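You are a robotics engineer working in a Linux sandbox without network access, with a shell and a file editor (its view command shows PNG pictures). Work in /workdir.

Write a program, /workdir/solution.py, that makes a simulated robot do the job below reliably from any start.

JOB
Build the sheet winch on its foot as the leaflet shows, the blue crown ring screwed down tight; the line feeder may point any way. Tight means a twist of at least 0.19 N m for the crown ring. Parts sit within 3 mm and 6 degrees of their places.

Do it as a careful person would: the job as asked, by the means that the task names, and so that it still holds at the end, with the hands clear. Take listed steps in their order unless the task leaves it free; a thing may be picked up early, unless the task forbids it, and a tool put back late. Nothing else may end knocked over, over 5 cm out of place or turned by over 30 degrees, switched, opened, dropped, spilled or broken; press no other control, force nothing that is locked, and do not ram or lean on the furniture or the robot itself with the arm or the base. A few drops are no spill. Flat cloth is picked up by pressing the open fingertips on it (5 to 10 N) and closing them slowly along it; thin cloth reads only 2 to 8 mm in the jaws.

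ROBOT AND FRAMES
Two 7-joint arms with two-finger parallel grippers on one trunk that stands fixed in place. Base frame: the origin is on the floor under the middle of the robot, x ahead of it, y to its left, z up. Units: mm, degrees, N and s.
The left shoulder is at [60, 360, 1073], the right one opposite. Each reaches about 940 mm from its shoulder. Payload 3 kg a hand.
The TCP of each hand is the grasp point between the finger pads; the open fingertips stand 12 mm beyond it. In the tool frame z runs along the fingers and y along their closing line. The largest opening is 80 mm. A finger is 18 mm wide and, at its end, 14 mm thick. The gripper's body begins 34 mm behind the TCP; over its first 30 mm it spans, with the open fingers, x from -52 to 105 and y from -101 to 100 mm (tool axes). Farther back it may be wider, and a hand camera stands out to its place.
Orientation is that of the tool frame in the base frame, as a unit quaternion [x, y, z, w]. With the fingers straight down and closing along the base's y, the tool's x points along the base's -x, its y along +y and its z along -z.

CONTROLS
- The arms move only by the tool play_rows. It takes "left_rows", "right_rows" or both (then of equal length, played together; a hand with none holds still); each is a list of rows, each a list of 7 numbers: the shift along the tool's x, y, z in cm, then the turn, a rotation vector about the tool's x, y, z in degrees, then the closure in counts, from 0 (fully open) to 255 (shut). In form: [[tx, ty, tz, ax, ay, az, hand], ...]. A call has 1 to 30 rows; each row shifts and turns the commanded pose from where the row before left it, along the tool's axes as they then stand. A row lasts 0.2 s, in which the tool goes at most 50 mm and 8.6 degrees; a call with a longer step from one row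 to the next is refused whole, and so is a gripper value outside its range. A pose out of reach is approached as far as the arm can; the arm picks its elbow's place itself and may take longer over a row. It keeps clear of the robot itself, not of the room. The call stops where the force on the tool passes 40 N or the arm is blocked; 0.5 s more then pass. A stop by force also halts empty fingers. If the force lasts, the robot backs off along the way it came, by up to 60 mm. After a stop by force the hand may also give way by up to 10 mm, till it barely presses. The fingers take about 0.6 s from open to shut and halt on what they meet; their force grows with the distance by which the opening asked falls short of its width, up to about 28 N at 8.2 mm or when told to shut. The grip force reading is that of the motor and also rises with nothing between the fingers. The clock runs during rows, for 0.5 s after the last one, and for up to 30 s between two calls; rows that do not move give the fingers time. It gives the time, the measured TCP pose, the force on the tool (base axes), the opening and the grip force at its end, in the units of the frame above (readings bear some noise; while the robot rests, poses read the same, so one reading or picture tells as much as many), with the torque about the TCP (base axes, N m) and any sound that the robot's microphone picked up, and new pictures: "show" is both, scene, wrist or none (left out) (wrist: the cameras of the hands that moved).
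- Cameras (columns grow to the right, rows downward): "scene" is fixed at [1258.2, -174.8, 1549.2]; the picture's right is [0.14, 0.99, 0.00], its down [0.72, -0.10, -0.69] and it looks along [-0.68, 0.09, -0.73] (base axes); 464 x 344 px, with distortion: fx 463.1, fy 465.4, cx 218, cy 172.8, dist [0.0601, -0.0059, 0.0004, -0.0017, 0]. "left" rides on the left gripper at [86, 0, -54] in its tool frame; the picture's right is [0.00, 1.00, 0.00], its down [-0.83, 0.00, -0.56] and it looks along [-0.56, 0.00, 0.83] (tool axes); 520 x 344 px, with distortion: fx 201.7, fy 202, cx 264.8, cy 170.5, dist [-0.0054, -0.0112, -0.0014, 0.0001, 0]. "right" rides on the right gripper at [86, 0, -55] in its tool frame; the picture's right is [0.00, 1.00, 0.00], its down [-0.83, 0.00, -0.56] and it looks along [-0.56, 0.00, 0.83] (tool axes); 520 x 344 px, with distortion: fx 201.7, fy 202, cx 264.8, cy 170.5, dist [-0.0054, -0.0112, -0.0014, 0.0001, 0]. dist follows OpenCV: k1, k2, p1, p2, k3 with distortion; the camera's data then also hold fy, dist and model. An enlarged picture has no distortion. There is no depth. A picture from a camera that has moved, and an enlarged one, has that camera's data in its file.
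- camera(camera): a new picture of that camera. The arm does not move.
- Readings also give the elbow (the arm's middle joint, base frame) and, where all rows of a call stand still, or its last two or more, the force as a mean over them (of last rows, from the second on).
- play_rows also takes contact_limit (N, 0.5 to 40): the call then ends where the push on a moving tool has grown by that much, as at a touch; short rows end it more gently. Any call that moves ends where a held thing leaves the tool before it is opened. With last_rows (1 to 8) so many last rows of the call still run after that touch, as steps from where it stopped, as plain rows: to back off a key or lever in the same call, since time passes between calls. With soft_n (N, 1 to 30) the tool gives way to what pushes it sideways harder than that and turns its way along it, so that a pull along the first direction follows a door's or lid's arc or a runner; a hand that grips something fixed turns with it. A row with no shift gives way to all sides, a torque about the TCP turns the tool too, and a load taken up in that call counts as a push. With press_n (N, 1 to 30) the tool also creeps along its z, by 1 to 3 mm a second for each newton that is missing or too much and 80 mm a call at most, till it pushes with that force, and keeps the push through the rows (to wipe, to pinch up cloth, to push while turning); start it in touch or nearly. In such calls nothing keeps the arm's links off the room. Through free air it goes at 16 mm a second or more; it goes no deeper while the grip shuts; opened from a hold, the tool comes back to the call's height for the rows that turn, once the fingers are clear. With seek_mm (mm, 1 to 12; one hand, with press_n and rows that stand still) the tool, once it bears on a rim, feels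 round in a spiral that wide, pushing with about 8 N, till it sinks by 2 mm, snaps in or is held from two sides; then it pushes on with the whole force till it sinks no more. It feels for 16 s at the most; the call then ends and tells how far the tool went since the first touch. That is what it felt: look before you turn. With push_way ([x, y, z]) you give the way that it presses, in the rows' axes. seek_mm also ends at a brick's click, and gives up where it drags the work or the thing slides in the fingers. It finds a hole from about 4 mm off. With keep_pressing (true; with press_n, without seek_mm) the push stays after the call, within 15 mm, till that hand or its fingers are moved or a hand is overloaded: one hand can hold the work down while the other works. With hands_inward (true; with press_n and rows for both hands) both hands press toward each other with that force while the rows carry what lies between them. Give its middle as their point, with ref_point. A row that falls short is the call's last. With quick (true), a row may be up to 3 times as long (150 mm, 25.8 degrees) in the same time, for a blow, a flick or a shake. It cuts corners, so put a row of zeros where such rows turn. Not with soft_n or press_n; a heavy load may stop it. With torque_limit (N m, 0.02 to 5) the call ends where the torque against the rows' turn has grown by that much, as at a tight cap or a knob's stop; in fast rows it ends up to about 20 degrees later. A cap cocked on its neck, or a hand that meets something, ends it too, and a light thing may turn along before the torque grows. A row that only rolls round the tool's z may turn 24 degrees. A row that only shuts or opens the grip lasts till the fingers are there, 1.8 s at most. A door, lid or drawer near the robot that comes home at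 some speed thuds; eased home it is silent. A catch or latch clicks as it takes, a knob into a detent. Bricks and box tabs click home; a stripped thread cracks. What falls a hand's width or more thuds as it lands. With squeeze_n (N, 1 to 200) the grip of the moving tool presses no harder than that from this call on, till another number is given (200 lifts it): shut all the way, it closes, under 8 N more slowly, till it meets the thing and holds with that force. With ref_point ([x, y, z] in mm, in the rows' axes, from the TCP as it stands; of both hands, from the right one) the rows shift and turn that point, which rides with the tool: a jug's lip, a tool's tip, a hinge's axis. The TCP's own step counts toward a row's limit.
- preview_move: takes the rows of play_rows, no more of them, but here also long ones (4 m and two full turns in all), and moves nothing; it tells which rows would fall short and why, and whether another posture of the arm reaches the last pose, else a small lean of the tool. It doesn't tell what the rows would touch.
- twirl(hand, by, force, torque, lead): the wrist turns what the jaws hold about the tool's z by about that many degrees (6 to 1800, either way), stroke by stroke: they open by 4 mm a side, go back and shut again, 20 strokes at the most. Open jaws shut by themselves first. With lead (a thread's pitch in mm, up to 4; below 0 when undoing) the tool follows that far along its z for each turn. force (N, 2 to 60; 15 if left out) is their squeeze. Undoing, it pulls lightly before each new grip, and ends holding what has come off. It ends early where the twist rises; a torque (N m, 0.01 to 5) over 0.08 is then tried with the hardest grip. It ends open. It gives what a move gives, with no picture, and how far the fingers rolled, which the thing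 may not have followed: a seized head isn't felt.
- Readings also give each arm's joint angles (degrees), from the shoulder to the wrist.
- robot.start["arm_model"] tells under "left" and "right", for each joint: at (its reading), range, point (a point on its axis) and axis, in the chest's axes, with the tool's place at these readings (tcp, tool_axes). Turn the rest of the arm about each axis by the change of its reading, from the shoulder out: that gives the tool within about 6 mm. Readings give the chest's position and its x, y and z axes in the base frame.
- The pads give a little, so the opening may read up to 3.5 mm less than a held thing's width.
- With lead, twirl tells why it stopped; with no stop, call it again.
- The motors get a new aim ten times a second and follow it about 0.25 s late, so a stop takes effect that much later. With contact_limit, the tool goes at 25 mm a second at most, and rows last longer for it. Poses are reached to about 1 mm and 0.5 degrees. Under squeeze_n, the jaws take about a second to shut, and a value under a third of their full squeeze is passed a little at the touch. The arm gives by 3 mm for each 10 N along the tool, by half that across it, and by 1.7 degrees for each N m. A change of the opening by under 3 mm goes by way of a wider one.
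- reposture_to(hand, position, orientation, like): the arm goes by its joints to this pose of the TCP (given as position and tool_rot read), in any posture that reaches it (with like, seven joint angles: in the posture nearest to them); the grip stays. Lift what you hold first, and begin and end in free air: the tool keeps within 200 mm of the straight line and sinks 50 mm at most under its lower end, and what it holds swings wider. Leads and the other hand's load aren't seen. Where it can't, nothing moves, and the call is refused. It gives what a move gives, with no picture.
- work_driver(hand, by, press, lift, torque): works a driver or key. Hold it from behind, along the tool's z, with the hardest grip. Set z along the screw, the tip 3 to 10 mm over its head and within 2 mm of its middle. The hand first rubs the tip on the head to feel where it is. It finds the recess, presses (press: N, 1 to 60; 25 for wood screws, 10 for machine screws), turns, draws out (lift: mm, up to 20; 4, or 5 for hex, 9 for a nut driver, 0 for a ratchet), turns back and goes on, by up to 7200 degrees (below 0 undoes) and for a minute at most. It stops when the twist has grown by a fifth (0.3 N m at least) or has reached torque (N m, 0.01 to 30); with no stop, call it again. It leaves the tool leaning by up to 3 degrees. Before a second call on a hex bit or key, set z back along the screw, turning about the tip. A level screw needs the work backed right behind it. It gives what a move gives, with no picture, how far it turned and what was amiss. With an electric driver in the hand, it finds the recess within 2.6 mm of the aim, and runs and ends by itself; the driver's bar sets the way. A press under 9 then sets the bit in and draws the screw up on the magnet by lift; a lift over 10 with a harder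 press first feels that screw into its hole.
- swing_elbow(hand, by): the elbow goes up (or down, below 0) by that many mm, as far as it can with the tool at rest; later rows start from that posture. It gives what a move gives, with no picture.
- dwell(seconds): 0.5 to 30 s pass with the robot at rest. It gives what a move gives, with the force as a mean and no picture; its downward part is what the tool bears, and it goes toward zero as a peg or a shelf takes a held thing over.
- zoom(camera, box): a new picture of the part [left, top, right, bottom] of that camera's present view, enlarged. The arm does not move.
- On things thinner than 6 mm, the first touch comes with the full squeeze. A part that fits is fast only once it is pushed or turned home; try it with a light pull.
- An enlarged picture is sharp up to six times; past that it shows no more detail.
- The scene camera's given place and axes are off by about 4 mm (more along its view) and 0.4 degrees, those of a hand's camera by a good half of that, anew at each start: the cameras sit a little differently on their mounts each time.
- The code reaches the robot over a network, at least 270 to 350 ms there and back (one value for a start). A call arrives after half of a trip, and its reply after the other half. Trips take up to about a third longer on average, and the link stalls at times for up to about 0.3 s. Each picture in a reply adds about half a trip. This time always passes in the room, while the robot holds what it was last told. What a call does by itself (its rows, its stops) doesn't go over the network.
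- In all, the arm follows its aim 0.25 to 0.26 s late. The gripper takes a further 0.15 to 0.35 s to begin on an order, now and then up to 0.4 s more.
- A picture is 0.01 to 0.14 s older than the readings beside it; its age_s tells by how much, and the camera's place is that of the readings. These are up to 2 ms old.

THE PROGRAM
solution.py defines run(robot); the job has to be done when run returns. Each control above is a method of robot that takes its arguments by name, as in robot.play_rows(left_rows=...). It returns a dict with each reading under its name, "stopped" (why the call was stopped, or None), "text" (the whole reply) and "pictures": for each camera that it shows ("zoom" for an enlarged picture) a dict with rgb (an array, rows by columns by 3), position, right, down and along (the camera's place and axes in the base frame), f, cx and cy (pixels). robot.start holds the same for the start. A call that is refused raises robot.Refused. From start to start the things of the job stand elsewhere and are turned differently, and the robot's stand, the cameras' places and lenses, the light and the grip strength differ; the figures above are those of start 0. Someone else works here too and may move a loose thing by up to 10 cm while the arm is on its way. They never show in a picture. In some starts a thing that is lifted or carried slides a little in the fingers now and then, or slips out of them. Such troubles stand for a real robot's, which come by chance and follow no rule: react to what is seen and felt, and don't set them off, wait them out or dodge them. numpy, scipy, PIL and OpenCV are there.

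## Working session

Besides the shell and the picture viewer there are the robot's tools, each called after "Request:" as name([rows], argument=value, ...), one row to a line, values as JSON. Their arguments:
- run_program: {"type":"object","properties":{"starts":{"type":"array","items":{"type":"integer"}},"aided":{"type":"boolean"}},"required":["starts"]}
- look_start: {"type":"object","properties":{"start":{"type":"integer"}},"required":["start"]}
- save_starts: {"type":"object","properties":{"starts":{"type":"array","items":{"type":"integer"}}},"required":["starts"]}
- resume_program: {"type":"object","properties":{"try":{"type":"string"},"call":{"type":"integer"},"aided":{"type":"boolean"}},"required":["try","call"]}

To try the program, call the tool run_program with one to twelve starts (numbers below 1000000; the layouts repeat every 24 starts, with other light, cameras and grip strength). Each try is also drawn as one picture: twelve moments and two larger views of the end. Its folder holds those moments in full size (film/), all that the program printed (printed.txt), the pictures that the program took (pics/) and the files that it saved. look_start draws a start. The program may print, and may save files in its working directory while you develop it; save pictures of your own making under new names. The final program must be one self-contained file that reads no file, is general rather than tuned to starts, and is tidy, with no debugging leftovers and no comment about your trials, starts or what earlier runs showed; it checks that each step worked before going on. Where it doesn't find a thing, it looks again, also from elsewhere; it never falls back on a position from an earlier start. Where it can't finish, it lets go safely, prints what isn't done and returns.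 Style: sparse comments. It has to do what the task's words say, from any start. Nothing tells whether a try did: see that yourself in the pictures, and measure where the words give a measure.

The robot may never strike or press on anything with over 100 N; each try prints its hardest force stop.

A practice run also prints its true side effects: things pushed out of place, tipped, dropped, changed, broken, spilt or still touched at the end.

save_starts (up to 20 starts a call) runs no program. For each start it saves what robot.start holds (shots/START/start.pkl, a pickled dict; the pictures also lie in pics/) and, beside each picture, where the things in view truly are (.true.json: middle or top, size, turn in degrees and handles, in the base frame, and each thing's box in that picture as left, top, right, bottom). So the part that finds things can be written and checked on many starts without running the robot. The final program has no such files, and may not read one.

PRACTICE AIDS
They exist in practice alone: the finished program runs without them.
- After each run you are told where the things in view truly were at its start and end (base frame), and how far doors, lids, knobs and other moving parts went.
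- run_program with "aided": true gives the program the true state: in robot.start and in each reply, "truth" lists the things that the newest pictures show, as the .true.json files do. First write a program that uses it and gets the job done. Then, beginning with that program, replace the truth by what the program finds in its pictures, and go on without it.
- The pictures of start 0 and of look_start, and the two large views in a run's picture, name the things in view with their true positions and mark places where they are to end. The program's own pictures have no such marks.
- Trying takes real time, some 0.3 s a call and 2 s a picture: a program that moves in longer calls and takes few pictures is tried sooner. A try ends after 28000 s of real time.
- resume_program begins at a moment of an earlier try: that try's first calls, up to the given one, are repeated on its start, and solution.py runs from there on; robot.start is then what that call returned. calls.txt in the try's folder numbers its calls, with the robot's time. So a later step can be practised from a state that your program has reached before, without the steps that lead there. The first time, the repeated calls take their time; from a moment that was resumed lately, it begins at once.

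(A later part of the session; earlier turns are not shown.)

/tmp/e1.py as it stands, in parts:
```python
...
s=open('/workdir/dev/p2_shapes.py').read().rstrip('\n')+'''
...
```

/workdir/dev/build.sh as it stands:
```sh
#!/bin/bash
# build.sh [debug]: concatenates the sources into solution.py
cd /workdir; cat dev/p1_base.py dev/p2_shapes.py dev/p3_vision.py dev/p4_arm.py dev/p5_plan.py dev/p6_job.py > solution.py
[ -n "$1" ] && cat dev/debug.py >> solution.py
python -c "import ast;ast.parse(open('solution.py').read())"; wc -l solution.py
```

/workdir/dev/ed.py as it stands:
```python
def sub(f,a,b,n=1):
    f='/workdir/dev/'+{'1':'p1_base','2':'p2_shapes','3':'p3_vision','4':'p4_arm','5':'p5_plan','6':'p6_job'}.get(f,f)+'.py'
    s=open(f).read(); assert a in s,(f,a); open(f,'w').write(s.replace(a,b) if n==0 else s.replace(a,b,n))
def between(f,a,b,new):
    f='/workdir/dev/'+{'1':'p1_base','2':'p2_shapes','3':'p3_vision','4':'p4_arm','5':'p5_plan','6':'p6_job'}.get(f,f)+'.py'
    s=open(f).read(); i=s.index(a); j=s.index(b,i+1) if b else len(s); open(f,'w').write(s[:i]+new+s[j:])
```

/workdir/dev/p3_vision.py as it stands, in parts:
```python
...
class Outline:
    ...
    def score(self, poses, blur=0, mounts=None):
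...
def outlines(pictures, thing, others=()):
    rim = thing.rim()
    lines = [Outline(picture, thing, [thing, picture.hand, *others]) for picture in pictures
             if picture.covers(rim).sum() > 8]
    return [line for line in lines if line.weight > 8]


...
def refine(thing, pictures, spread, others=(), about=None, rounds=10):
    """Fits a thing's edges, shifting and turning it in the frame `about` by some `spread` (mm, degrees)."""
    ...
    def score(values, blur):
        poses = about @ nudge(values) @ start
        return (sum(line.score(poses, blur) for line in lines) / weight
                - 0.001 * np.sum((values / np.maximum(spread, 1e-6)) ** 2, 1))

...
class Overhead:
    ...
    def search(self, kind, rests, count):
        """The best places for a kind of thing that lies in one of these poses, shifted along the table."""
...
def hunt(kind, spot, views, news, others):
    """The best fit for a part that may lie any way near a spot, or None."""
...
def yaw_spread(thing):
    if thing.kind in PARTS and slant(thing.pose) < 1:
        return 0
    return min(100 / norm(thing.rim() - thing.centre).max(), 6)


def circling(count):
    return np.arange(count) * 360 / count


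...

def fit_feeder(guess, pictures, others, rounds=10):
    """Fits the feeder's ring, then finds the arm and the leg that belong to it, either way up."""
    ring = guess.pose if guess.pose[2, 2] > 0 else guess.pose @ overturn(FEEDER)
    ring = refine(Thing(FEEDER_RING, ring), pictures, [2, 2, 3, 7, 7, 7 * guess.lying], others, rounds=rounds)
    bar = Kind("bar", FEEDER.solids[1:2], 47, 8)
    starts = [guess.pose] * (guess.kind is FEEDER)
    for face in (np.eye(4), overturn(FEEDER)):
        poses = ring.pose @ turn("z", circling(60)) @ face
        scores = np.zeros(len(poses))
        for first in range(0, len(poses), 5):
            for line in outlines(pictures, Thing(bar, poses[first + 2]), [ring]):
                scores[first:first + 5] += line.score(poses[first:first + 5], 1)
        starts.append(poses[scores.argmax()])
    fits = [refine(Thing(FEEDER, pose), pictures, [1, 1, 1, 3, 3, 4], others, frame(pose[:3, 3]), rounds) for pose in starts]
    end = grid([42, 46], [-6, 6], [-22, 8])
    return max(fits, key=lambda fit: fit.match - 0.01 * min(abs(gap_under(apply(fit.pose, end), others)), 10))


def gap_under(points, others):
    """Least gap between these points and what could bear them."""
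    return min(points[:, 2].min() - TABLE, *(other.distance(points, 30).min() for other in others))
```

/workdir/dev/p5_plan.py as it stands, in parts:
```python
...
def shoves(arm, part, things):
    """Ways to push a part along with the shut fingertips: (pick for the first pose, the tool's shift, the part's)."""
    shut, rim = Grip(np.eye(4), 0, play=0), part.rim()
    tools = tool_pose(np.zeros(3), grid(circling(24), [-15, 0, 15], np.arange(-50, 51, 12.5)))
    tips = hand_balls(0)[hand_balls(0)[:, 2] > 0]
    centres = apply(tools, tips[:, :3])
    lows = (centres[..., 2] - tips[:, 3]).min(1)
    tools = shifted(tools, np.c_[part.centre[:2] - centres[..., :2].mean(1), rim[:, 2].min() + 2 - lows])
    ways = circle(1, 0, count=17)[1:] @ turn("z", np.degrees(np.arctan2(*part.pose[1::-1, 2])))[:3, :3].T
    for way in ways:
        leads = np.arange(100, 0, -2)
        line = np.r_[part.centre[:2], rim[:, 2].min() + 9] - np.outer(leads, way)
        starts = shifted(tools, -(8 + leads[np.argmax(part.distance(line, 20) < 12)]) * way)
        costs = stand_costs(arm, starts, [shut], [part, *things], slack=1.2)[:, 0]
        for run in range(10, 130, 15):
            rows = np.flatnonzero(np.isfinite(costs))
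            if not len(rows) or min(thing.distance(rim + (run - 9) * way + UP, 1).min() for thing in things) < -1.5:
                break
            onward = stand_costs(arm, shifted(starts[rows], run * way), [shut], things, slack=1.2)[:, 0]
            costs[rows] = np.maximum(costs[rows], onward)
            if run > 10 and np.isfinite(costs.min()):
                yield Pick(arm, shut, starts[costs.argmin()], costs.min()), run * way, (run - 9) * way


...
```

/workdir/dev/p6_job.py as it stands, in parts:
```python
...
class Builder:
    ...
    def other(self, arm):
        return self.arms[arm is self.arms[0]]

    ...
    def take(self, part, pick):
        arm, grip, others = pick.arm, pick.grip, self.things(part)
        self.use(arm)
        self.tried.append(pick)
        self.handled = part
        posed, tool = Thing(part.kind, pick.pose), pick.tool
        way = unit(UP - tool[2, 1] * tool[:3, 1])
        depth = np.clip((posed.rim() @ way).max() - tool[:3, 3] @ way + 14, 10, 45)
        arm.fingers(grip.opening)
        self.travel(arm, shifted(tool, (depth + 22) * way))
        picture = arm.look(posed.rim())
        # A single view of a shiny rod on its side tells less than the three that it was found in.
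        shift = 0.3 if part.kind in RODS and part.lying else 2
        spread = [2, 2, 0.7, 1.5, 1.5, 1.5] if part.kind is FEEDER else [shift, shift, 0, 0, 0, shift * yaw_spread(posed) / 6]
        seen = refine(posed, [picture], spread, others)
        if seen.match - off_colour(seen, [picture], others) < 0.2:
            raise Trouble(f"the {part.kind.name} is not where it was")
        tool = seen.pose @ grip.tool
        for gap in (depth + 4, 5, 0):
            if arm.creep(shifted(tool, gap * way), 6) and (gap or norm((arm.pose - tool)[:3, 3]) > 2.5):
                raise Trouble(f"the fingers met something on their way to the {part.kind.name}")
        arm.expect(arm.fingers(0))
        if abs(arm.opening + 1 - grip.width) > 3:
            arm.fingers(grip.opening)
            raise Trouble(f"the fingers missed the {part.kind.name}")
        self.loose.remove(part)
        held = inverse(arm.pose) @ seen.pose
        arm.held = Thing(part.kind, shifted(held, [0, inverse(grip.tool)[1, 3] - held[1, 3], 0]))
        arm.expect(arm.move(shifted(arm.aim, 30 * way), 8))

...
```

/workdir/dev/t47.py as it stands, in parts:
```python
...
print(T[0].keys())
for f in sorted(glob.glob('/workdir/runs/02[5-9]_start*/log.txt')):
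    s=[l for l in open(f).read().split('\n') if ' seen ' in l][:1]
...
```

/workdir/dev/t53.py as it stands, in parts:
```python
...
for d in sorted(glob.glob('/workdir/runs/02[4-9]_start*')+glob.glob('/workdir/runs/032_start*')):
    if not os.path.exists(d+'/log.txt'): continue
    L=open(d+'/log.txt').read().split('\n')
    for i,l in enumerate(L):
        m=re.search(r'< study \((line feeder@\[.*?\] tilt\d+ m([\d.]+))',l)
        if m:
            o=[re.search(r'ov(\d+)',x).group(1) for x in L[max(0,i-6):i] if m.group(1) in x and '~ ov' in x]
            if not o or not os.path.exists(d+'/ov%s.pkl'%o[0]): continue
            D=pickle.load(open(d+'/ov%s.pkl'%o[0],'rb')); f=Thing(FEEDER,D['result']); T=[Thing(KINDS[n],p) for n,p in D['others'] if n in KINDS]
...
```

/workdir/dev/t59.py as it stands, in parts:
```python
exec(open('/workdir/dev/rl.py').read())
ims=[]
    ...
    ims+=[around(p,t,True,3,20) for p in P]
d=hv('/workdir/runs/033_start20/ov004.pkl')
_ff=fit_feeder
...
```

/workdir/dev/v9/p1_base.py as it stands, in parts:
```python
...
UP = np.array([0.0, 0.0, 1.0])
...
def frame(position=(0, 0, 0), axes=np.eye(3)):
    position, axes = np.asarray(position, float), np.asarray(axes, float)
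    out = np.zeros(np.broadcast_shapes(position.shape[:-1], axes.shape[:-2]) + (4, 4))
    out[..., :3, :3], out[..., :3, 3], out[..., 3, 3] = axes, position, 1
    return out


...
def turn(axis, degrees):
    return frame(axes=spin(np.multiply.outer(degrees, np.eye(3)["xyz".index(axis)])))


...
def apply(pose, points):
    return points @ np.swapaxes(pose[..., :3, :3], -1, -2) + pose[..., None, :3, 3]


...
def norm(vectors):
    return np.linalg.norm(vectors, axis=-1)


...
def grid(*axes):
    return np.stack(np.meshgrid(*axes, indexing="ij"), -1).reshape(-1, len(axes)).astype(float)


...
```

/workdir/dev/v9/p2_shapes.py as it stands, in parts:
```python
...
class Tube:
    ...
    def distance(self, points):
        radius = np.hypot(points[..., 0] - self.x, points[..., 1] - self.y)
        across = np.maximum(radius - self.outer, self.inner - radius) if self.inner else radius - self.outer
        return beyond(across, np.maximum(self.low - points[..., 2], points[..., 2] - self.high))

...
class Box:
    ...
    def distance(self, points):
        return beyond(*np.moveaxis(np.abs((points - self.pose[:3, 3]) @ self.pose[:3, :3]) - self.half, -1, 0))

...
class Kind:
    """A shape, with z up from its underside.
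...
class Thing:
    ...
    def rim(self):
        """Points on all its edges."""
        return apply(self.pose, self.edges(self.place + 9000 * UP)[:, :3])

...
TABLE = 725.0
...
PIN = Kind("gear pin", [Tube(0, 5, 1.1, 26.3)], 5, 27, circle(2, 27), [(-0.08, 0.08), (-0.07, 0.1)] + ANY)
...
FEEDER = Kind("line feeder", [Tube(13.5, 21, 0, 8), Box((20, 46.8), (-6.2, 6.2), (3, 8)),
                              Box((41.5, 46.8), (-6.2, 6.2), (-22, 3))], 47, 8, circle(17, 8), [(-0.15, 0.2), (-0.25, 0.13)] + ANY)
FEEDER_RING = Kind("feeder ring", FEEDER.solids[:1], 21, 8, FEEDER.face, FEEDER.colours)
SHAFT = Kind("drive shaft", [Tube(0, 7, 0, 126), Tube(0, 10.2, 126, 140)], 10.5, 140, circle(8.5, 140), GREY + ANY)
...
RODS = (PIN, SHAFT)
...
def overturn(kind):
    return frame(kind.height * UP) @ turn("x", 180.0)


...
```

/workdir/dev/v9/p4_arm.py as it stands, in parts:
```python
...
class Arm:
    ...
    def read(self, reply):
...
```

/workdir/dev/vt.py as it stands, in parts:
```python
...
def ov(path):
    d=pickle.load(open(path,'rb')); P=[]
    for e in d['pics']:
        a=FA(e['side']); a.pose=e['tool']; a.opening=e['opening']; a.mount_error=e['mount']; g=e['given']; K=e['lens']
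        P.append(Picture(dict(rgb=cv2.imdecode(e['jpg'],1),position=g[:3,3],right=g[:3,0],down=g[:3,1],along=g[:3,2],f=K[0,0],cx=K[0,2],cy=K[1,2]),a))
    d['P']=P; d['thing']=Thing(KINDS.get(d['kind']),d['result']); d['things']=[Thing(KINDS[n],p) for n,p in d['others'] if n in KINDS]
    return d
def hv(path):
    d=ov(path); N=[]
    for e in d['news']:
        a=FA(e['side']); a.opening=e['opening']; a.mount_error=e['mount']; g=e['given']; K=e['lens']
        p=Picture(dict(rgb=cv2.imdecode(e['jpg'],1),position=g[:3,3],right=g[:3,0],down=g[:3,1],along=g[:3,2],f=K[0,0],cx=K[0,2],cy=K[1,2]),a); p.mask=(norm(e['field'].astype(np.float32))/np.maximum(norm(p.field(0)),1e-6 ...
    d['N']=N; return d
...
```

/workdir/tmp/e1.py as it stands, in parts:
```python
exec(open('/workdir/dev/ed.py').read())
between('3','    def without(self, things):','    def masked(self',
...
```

View /workdir/tmp/m.png

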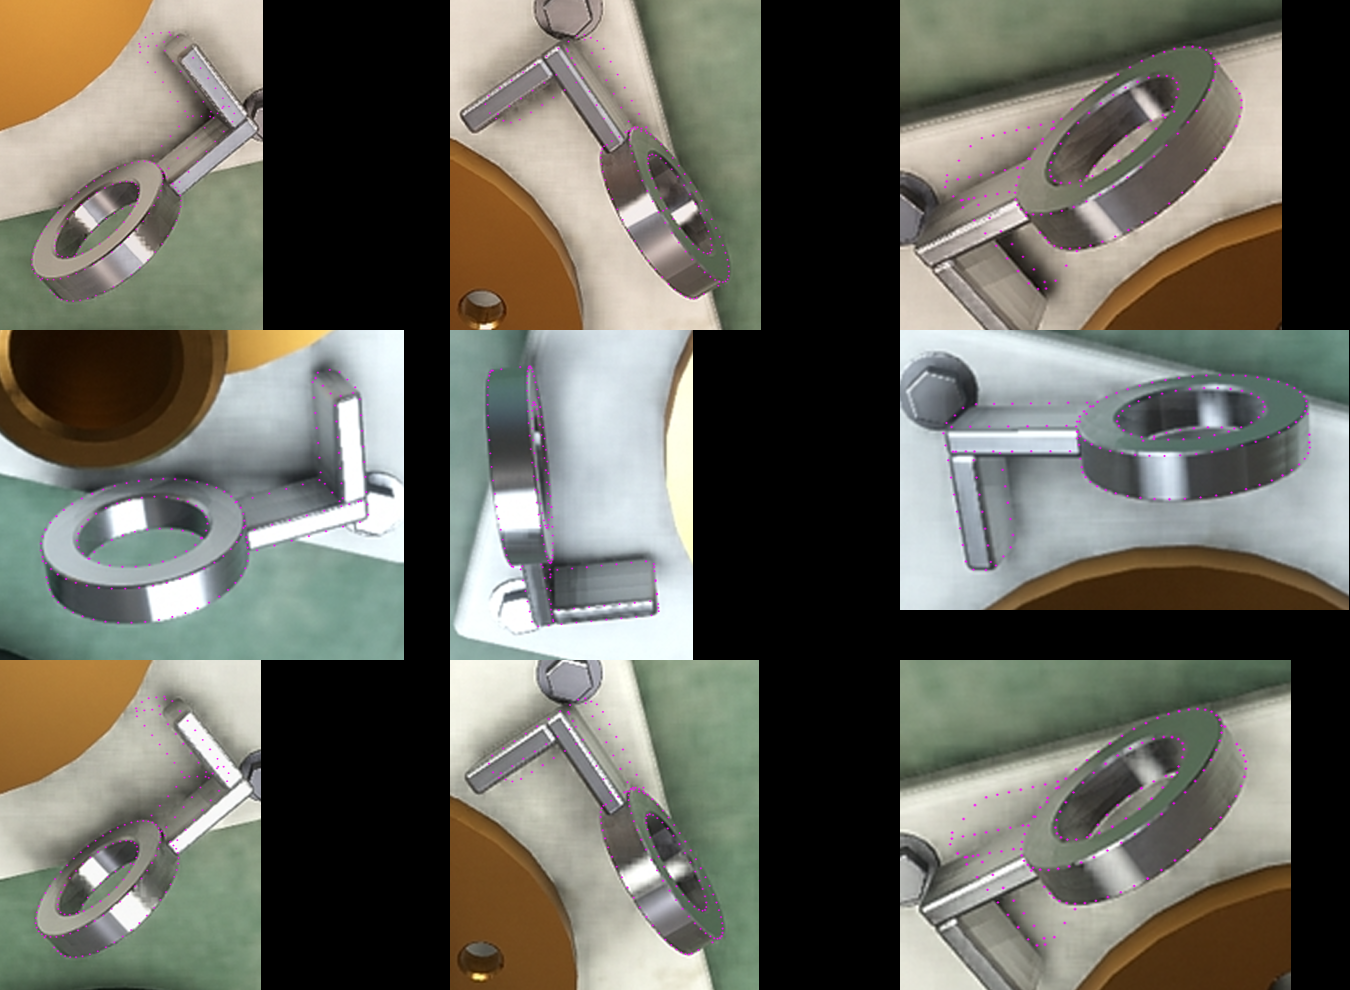

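```bash
cd /workdir; cat > tmp/e2.py <<'EOF'
exec(open('/workdir/dev/ed.py').read())
between('3','    bar = Kind("bar"',None,
'''    bar = Kind("bar", FEEDER.solids[1:2], 47, 8)
    core, end = grid([44], [0], [-19, -7, 5.5]), grid([42, 46], [-6, 6], [-22, 8])
    starts = [guess.pose] * (guess.kind is FEEDER)
    for face in (np.eye(4), overturn(FEEDER)):
        poses = ring.pose @ turn("z", circling(60)) @ face
        scores = np.where(gap_under(apply(poses, core), others) > -1, 0, -np.inf)
        for first in range(0, len(poses), 5):
            for line in outlines(pictures, Thing(bar, poses[first + 2]), [ring]):
                scores[first:first + 5] += line.score(poses[first:first + 5], 1)
        starts.append(poses[scores.argmax()])

    def merit(fit):
        sunken = gap_under(apply(fit.pose, core), others) < -1
        return fit.match - 0.01 * min(abs(gap_under(apply(fit.pose, end), others)), 10) - 0.1 * sunken

    return max((refine(Thing(FEEDER, pose), pictures, [1, 1, 1, 3, 3, 4], others, frame(pose[:3, 3]), rounds)
                for pose in starts), key=merit)


def gap_under(points, others):
    """Least gap between these points and what could bear them."""
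    return np.min([points[..., 2] - TABLE, *(other.distance(points, 30) for other in others)], axis=(0, -1))
''')
sub('6','''        # A single view of a shiny rod on its side tells less than the three that it was found in.
        shift = 0.3 if part.kind in RODS and part.lying else 2
        spread = [2, 2, 0.7, 1.5, 1.5, 1.5] if part.kind is FEEDER else [shift, shift, 0, 0, 0, shift * yaw_spread(posed) / 6]
        seen = refine(posed, [picture], spread, others)
''','''        # A single view of a thin, shiny part on its side tells less than the three that it was found in.
        trust = {PIN: 0.15, SHAFT: 0.15, FEEDER: 0.3}.get(part.kind, 1) if part.lying else 1
        spread = [2, 2, 0.7, 1.5, 1.5, 1.5] if part.kind is FEEDER else [2, 2, 0, 0, 0, yaw_spread(posed) / 3]
        seen = refine(posed, [picture], trust * np.array(spread), others)
''')
sub('5','''thing.distance(rim + (run - 9) * way + UP, 1)''','''thing.distance(rim + (run - 9) * way + 4 * UP, 1)''')
EOF
mkdir -p dev/v10a; cp dev/p?_*.py dev/v10a/; python tmp/e2.py
cat > dev/t60.py <<'EOF'
# replays every logged three-view feeder fit with the old and the new fit_feeder
exec(open('/workdir/dev/rl.py').read())
import glob
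new=fit_feeder; src=open('/workdir/dev/v10a/p3_vision.py').read(); exec(src[src.index('def fit_feeder'):src.index('def gap_under')].replace('def fit_feeder','def old'))
n=0
for d in sorted(glob.glob('/workdir/runs/02[5-9]_start*')+glob.glob('/workdir/runs/033_start*')):
    if not os.path.exists(d+'/log.txt'): continue
    L=open(d+'/log.txt').read().split('\n')
    for i,l in enumerate(L):
        m=re.search(r'< study \((line feeder@\[.*?\] tilt\d+ m([\d.]+))',l)
        if m:
            o=[re.search(r'ov(\d+)',x).group(1) for x in L[max(0,i-6):i] if m.group(1) in x and '~ ov' in x]
            if not o or not os.path.exists(d+'/ov%s.pkl'%o[0]): continue
            D=ov(d+'/ov%s.pkl'%o[0]); g=Thing(FEEDER_RING,D['result']); a,b=old(g,D['P'],D['things']),new(g,D['P'],D['things']); n+=1
            r=[norm(x.rim().mean(0)-D['thing'].rim().mean(0)) for x in (a,b)]
            if max(r)>1.5: print(d[-12:],o[0],D['thing'].place,'old %.1f m%.2f  new %.1f m%.2f'%(r[0],a.match,r[1],b.match),b.pose[:3,0])
print(n)
d=hv('/workdir/runs/033_start20/ov004.pkl'); f=hunt(FEEDER,d['spot'],d['P'],d['N'],d['things']); print(f and (f.place,f.pose[:3,0],f.match))
EOF
time python dev/t60.py
```

```text
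029_start105 015 [414.18 223.95 771.42] old 9.5 m0.34  new 9.5 m0.34 [-0.71  0.26 -0.66]
/033_start44 007 [696.55  70.67 757.99] old 0.3 m0.47  new 5.4 m0.42 [-0.35  0.89 -0.31]
77
(array([697.26,  70.42, 757.49]), array([-0.35,  0.89, -0.29]), np.float64(0.5965984012031202))
real	0m28.402s
user	0m30.770s
sys	0m0.279s
```

```bash
cd /workdir; cat runs/030_start126/printed.txt; grep -v -E "(play_rows|zoom|reposture_to)$" runs/030_start126/calls.txt | head; cat > dev/fault.json <<'EOF'
{"20":{"stop":1},"44":{"stop":1},"92":{"stop":1},"116":{"stop":1},"140":{"stop":1},"164":{"stop":1}}
EOF
bash dev/build.sh debug
```

```text
401 828.2 s twirl
415 863.2 s twirl
2068 solution.py
```

Request:
run_program(starts=[20,44,92,116,126], aided=true)

```text
start 20: the program ran to its end; ended at 236 s after 129 calls; force stops 0; side effects: none; picture: runs/034_start20/film.png
truly, at the start (base frame, mm): gear pin middle [403.0, 200.0, 738.0], turned -115.0 degrees; winch gear middle [421.0, 49.0, 732.0], turned 63.0 degrees; roller cage middle [339.0, -25.0, 736.0], turned 15.0 degrees; gear pin middle [524.0, -65.0, 738.0], turned 83.0 degrees; winch gear middle [314.0, 44.0, 732.0], turned -169.0 degrees; roller cage middle [540.0, 173.0, 736.0], turned 62.0 degrees; thrust ring middle [447.0, 125.0, 729.0], turned 35.0 degrees; bearing spacer middle [638.0, 176.0, 730.0], turned -87.0 degrees; winch drum middle [821.0, 40.0, 765.0], turned 170.0 degrees; tailing jaw middle [897.0, -130.0, 739.0], turned 80.0 degrees; line feeder middle [686.0, 80.0, 754.0], turned 111.0 degrees; drive shaft middle [586.0, -124.0, 799.0], turned 2.0 degrees; crown ring middle [794.0, -102.0, 734.0], turned 17.0 degrees; leaflet middle [620.0, 325.0, 858.0], turned -1.0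 degrees; winch parts block middle [576.0, -124.0, 748.0], turned 2.0 degrees
truly, at the end (base frame, mm): gear pin middle [573.0, 50.0, 750.0], turned -163.0 degrees; winch gear middle [421.0, 49.0, 732.0], turned 63.0 degrees; roller cage middle [339.0, -25.0, 736.0], turned 15.0 degrees; gear pin middle [524.0, -65.0, 738.0], turned 83.0 degrees; winch gear middle [314.0, 44.0, 732.0], turned -169.0 degrees; roller cage middle [540.0, 173.0, 736.0], turned 62.0 degrees; thrust ring middle [447.0, 125.0, 729.0], turned 35.0 degrees; bearing spacer middle [638.0, 176.0, 730.0], turned -87.0 degrees; winch drum middle [821.0, 40.0, 765.0], turned 170.0 degrees; tailing jaw middle [897.0, -130.0, 739.0], turned 80.0 degrees; line feeder middle [370.0, 90.0, 759.0], turned 122.0 degrees; drive shaft middle [586.0, -124.0, 799.0], turned 2.0 degrees; crown ring middle [794.0, -102.0, 734.0], turned 17.0 degrees; leaflet middle [620.0, 325.0, 858.0], turned -1.0 degrees; winch parts block middle [576.0, -124.0, 748.0], turned 2.0 degrees; pump housing middle [985.0, 2.0, 753.0], turned 0.0 degrees
MB 267 built 1 tight False t 234.9 []

start 44: the program ran to its end; ended at 225 s after 129 calls; force stops 0; side effects: none; picture: runs/034_start44/film.png
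truly, at the start (base frame, mm): gear pin middle [403.0, 200.0, 738.0], turned -115.0 degrees; winch gear middle [421.0, 49.0, 732.0], turned 63.0 degrees; roller cage middle [339.0, -25.0, 736.0], turned 15.0 degrees; gear pin middle [524.0, -65.0, 738.0], turned 83.0 degrees; winch gear middle [314.0, 44.0, 732.0], turned -169.0 degrees; roller cage middle [540.0, 173.0, 736.0], turned 62.0 degrees; thrust ring middle [447.0, 125.0, 729.0], turned 35.0 degrees; bearing spacer middle [638.0, 176.0, 730.0], turned -87.0 degrees; winch drum middle [821.0, 40.0, 765.0], turned 170.0 degrees; tailing jaw middle [897.0, -130.0, 739.0], turned 80.0 degrees; line feeder middle [686.0, 80.0, 754.0], turned 111.0 degrees; drive shaft middle [586.0, -124.0, 799.0], turned 2.0 degrees; crown ring middle [794.0, -102.0, 734.0], turned 17.0 degrees; leaflet middle [620.0, 325.0, 858.0], turned -1.0 degrees; winch parts block middle [576.0, -124.0, 748.0], turned 2.0 degrees
truly, at the end (base frame, mm): gear pin middle [573.0, 50.0, 750.0], turned -158.0 degrees; winch gear middle [421.0, 49.0, 732.0], turned 63.0 degrees; roller cage middle [339.0, -25.0, 736.0], turned 15.0 degrees; gear pin middle [524.0, -65.0, 738.0], turned 83.0 degrees; winch gear middle [314.0, 44.0, 732.0], turned -169.0 degrees; roller cage middle [540.0, 173.0, 736.0], turned 62.0 degrees; thrust ring middle [447.0, 125.0, 729.0], turned 35.0 degrees; bearing spacer middle [638.0, 176.0, 730.0], turned -87.0 degrees; winch drum middle [821.0, 40.0, 765.0], turned 170.0 degrees; tailing jaw middle [897.0, -130.0, 739.0], turned 80.0 degrees; line feeder middle [370.0, 100.0, 759.0], turned 95.0 degrees; drive shaft middle [586.0, -124.0, 799.0], turned 2.0 degrees; crown ring middle [794.0, -102.0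, 734.0], turned 17.0 degrees; leaflet middle [620.0, 325.0, 858.0], turned -1.0 degrees; winch parts block middle [576.0, -124.0, 748.0], turned 2.0 degrees; pump housing middle [985.0, 2.0, 753.0], turned 0.0 degrees
MB 271 built 1 tight False t 224.3 []

start 92: the program ran to its end; ended at 246 s after 129 calls; force stops 0; side effects: none; picture: runs/034_start92/film.png
truly, at the start (base frame, mm): gear pin middle [403.0, 200.0, 738.0], turned -115.0 degrees; winch gear middle [421.0, 50.0, 732.0], turned 63.0 degrees; roller cage middle [339.0, -25.0, 736.0], turned 15.0 degrees; gear pin middle [524.0, -65.0, 738.0], turned 83.0 degrees; winch gear middle [314.0, 44.0, 732.0], turned -169.0 degrees; roller cage middle [540.0, 173.0, 736.0], turned 62.0 degrees; thrust ring middle [446.0, 125.0, 729.0], turned 35.0 degrees; bearing spacer middle [638.0, 176.0, 730.0], turned -87.0 degrees; winch drum middle [821.0, 40.0, 765.0], turned 170.0 degrees; tailing jaw middle [897.0, -130.0, 739.0], turned 80.0 degrees; line feeder middle [686.0, 80.0, 754.0], turned 111.0 degrees; drive shaft middle [586.0, -124.0, 799.0], turned 2.0 degrees; crown ring middle [794.0, -102.0, 734.0], turned 17.0 degrees; winch parts block middle [576.0, -124.0, 748.0], turned 2.0 degrees; leaflet middle [620.0, 325.0, 858.0], turned -1.0 degrees
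truly, at the end (base frame, mm): gear pin middle [573.0, 50.0, 750.0], turned -148.0 degrees; winch gear middle [421.0, 50.0, 732.0], turned 63.0 degrees; roller cage middle [339.0, -25.0, 736.0], turned 15.0 degrees; gear pin middle [524.0, -65.0, 738.0], turned 83.0 degrees; winch gear middle [314.0, 44.0, 732.0], turned -169.0 degrees; roller cage middle [540.0, 173.0, 736.0], turned 62.0 degrees; thrust ring middle [446.0, 125.0, 729.0], turned 35.0 degrees; bearing spacer middle [638.0, 176.0, 730.0], turned -87.0 degrees; winch drum middle [821.0, 40.0, 765.0], turned 170.0 degrees; tailing jaw middle [897.0, -130.0, 739.0], turned 80.0 degrees; line feeder middle [370.0, 100.0, 759.0], turned 121.0 degrees; drive shaft middle [586.0, -124.0, 799.0], turned 2.0 degrees; crown ring middle [794.0, -102.0, 734.0], turned 17.0 degrees; leaflet middle [620.0, 325.0, 858.0], turned -1.0 degrees; winch parts block middle [576.0, -124.0, 748.0], turned 2.0 degrees; pump housing middle [985.0, 2.0, 753.0], turned 0.0 degrees
MB 264 built 1 tight False t 245.3 []

start 116: the program ran to its end; ended at 239 s after 129 calls; force stops 0; side effects: none; picture: runs/034_start116/film.png
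truly, at the start (base frame, mm): gear pin middle [403.0, 200.0, 738.0], turned -115.0 degrees; winch gear middle [421.0, 49.0, 732.0], turned 63.0 degrees; roller cage middle [339.0, -25.0, 736.0], turned 15.0 degrees; gear pin middle [524.0, -65.0, 738.0], turned 83.0 degrees; winch gear middle [314.0, 44.0, 732.0], turned -169.0 degrees; roller cage middle [540.0, 173.0, 736.0], turned 62.0 degrees; thrust ring middle [447.0, 125.0, 729.0], turned 35.0 degrees; bearing spacer middle [638.0, 176.0, 730.0], turned -87.0 degrees; winch drum middle [821.0, 40.0, 765.0], turned 170.0 degrees; tailing jaw middle [897.0, -130.0, 739.0], turned 80.0 degrees; line feeder middle [686.0, 80.0, 754.0], turned 111.0 degrees; drive shaft middle [586.0, -124.0, 799.0], turned 2.0 degrees; crown ring middle [794.0, -102.0, 734.0], turned 17.0 degrees; winch parts block middle [576.0, -124.0, 748.0], turned 2.0 degrees; leaflet middle [620.0, 325.0, 858.0], turned -1.0 degrees
truly, at the end (base frame, mm): gear pin middle [573.0, 50.0, 750.0], turned -147.0 degrees; winch gear middle [421.0, 49.0, 732.0], turned 63.0 degrees; roller cage middle [339.0, -25.0, 736.0], turned 15.0 degrees; gear pin middle [524.0, -65.0, 738.0], turned 83.0 degrees; winch gear middle [314.0, 44.0, 732.0], turned -169.0 degrees; roller cage middle [540.0, 173.0, 736.0], turned 62.0 degrees; thrust ring middle [447.0, 125.0, 729.0], turned 35.0 degrees; bearing spacer middle [638.0, 176.0, 730.0], turned -87.0 degrees; winch drum middle [821.0, 40.0, 765.0], turned 170.0 degrees; tailing jaw middle [897.0, -130.0, 739.0], turned 80.0 degrees; line feeder middle [368.0, 100.0, 759.0], turned 127.0 degrees; drive shaft middle [586.0, -124.0, 799.0], turned 2.0 degrees; crown ring middle [794.0, -102.0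, 734.0], turned 17.0 degrees; leaflet middle [620.0, 325.0, 858.0], turned -1.0 degrees; winch parts block middle [576.0, -124.0, 748.0], turned 2.0 degrees; pump housing middle [985.0, 2.0, 753.0], turned 0.0 degrees
MB 270 built 1 tight False t 238.7 []

start 126: the program ran to its end; ended at 873 s after 419 calls; force stops 0; side effects: none; picture: runs/034_start126/film.png
truly, at the start (base frame, mm): gear pin middle [474.0, 86.0, 738.0], turned 65.0 degrees; winch gear middle [394.0, 23.0, 732.0], turned 53.0 degrees; roller cage middle [497.0, -64.0, 736.0], turned -176.0 degrees; gear pin middle [339.0, 37.0, 738.0], turned 169.0 degrees; winch gear middle [371.0, 104.0, 732.0], turned -60.0 degrees; roller cage middle [387.0, 261.0, 736.0], turned -59.0 degrees; thrust ring middle [536.0, 284.0, 729.0], turned 178.0 degrees; bearing spacer middle [478.0, 135.0, 730.0], turned -104.0 degrees; winch drum middle [812.0, 236.0, 765.0], turned -78.0 degrees; tailing jaw middle [755.0, -9.0, 739.0], turned 21.0 degrees; line feeder middle [545.0, 264.0, 732.0], turned 14.0 degrees; drive shaft middle [571.0, 17.0, 799.0], turned 0.0 degrees; crown ring middle [846.0, -30.0, 734.0], turned -84.0 degrees; leaflet middle [606.0, 439.0, 858.0], turned -4.0 degrees; winch parts block middle [561.0, 17.0, 748.0], turned 0.0 degrees
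truly, at the end (base frame, mm): gear pin middle [573.0, 150.0, 751.0], turned 94.0 degrees; winch gear middle [573.0, 149.0, 754.0], turned -36.0 degrees; roller cage middle [610.0, 151.0, 785.0], turned -170.0 degrees; gear pin middle [647.0, 150.0, 750.0], turned -100.0 degrees; winch gear middle [647.0, 151.0, 754.0], turned 18.0 degrees; roller cage middle [610.0, 151.0, 817.0], turned -66.0 degrees; thrust ring middle [610.0, 151.0, 770.0], turned -176.0 degrees; bearing spacer middle [610.0, 151.0, 801.0], turned -104.0 degrees; winch drum middle [610.0, 151.0, 789.0], turned -83.0 degrees; tailing jaw middle [610.0, 150.0, 842.0], turned 15.0 degrees; line feeder middle [599.0, 142.0, 849.0], turned -146.0 degrees; drive shaft middle [609.0, 150.0, 817.0], turned -45.0 degrees; crown ring middle [610.0, 150.0, 875.0], turned -86.0 degrees
MB 268 built 13 tight True t 872.7 []
```

```bash
cd /workdir; echo '{}' > dev/fault.json; mkdir -p dev/v10; cp dev/p?_*.py dev/v10/; bash dev/build.sh debug
```

```text
2068 solution.py
```

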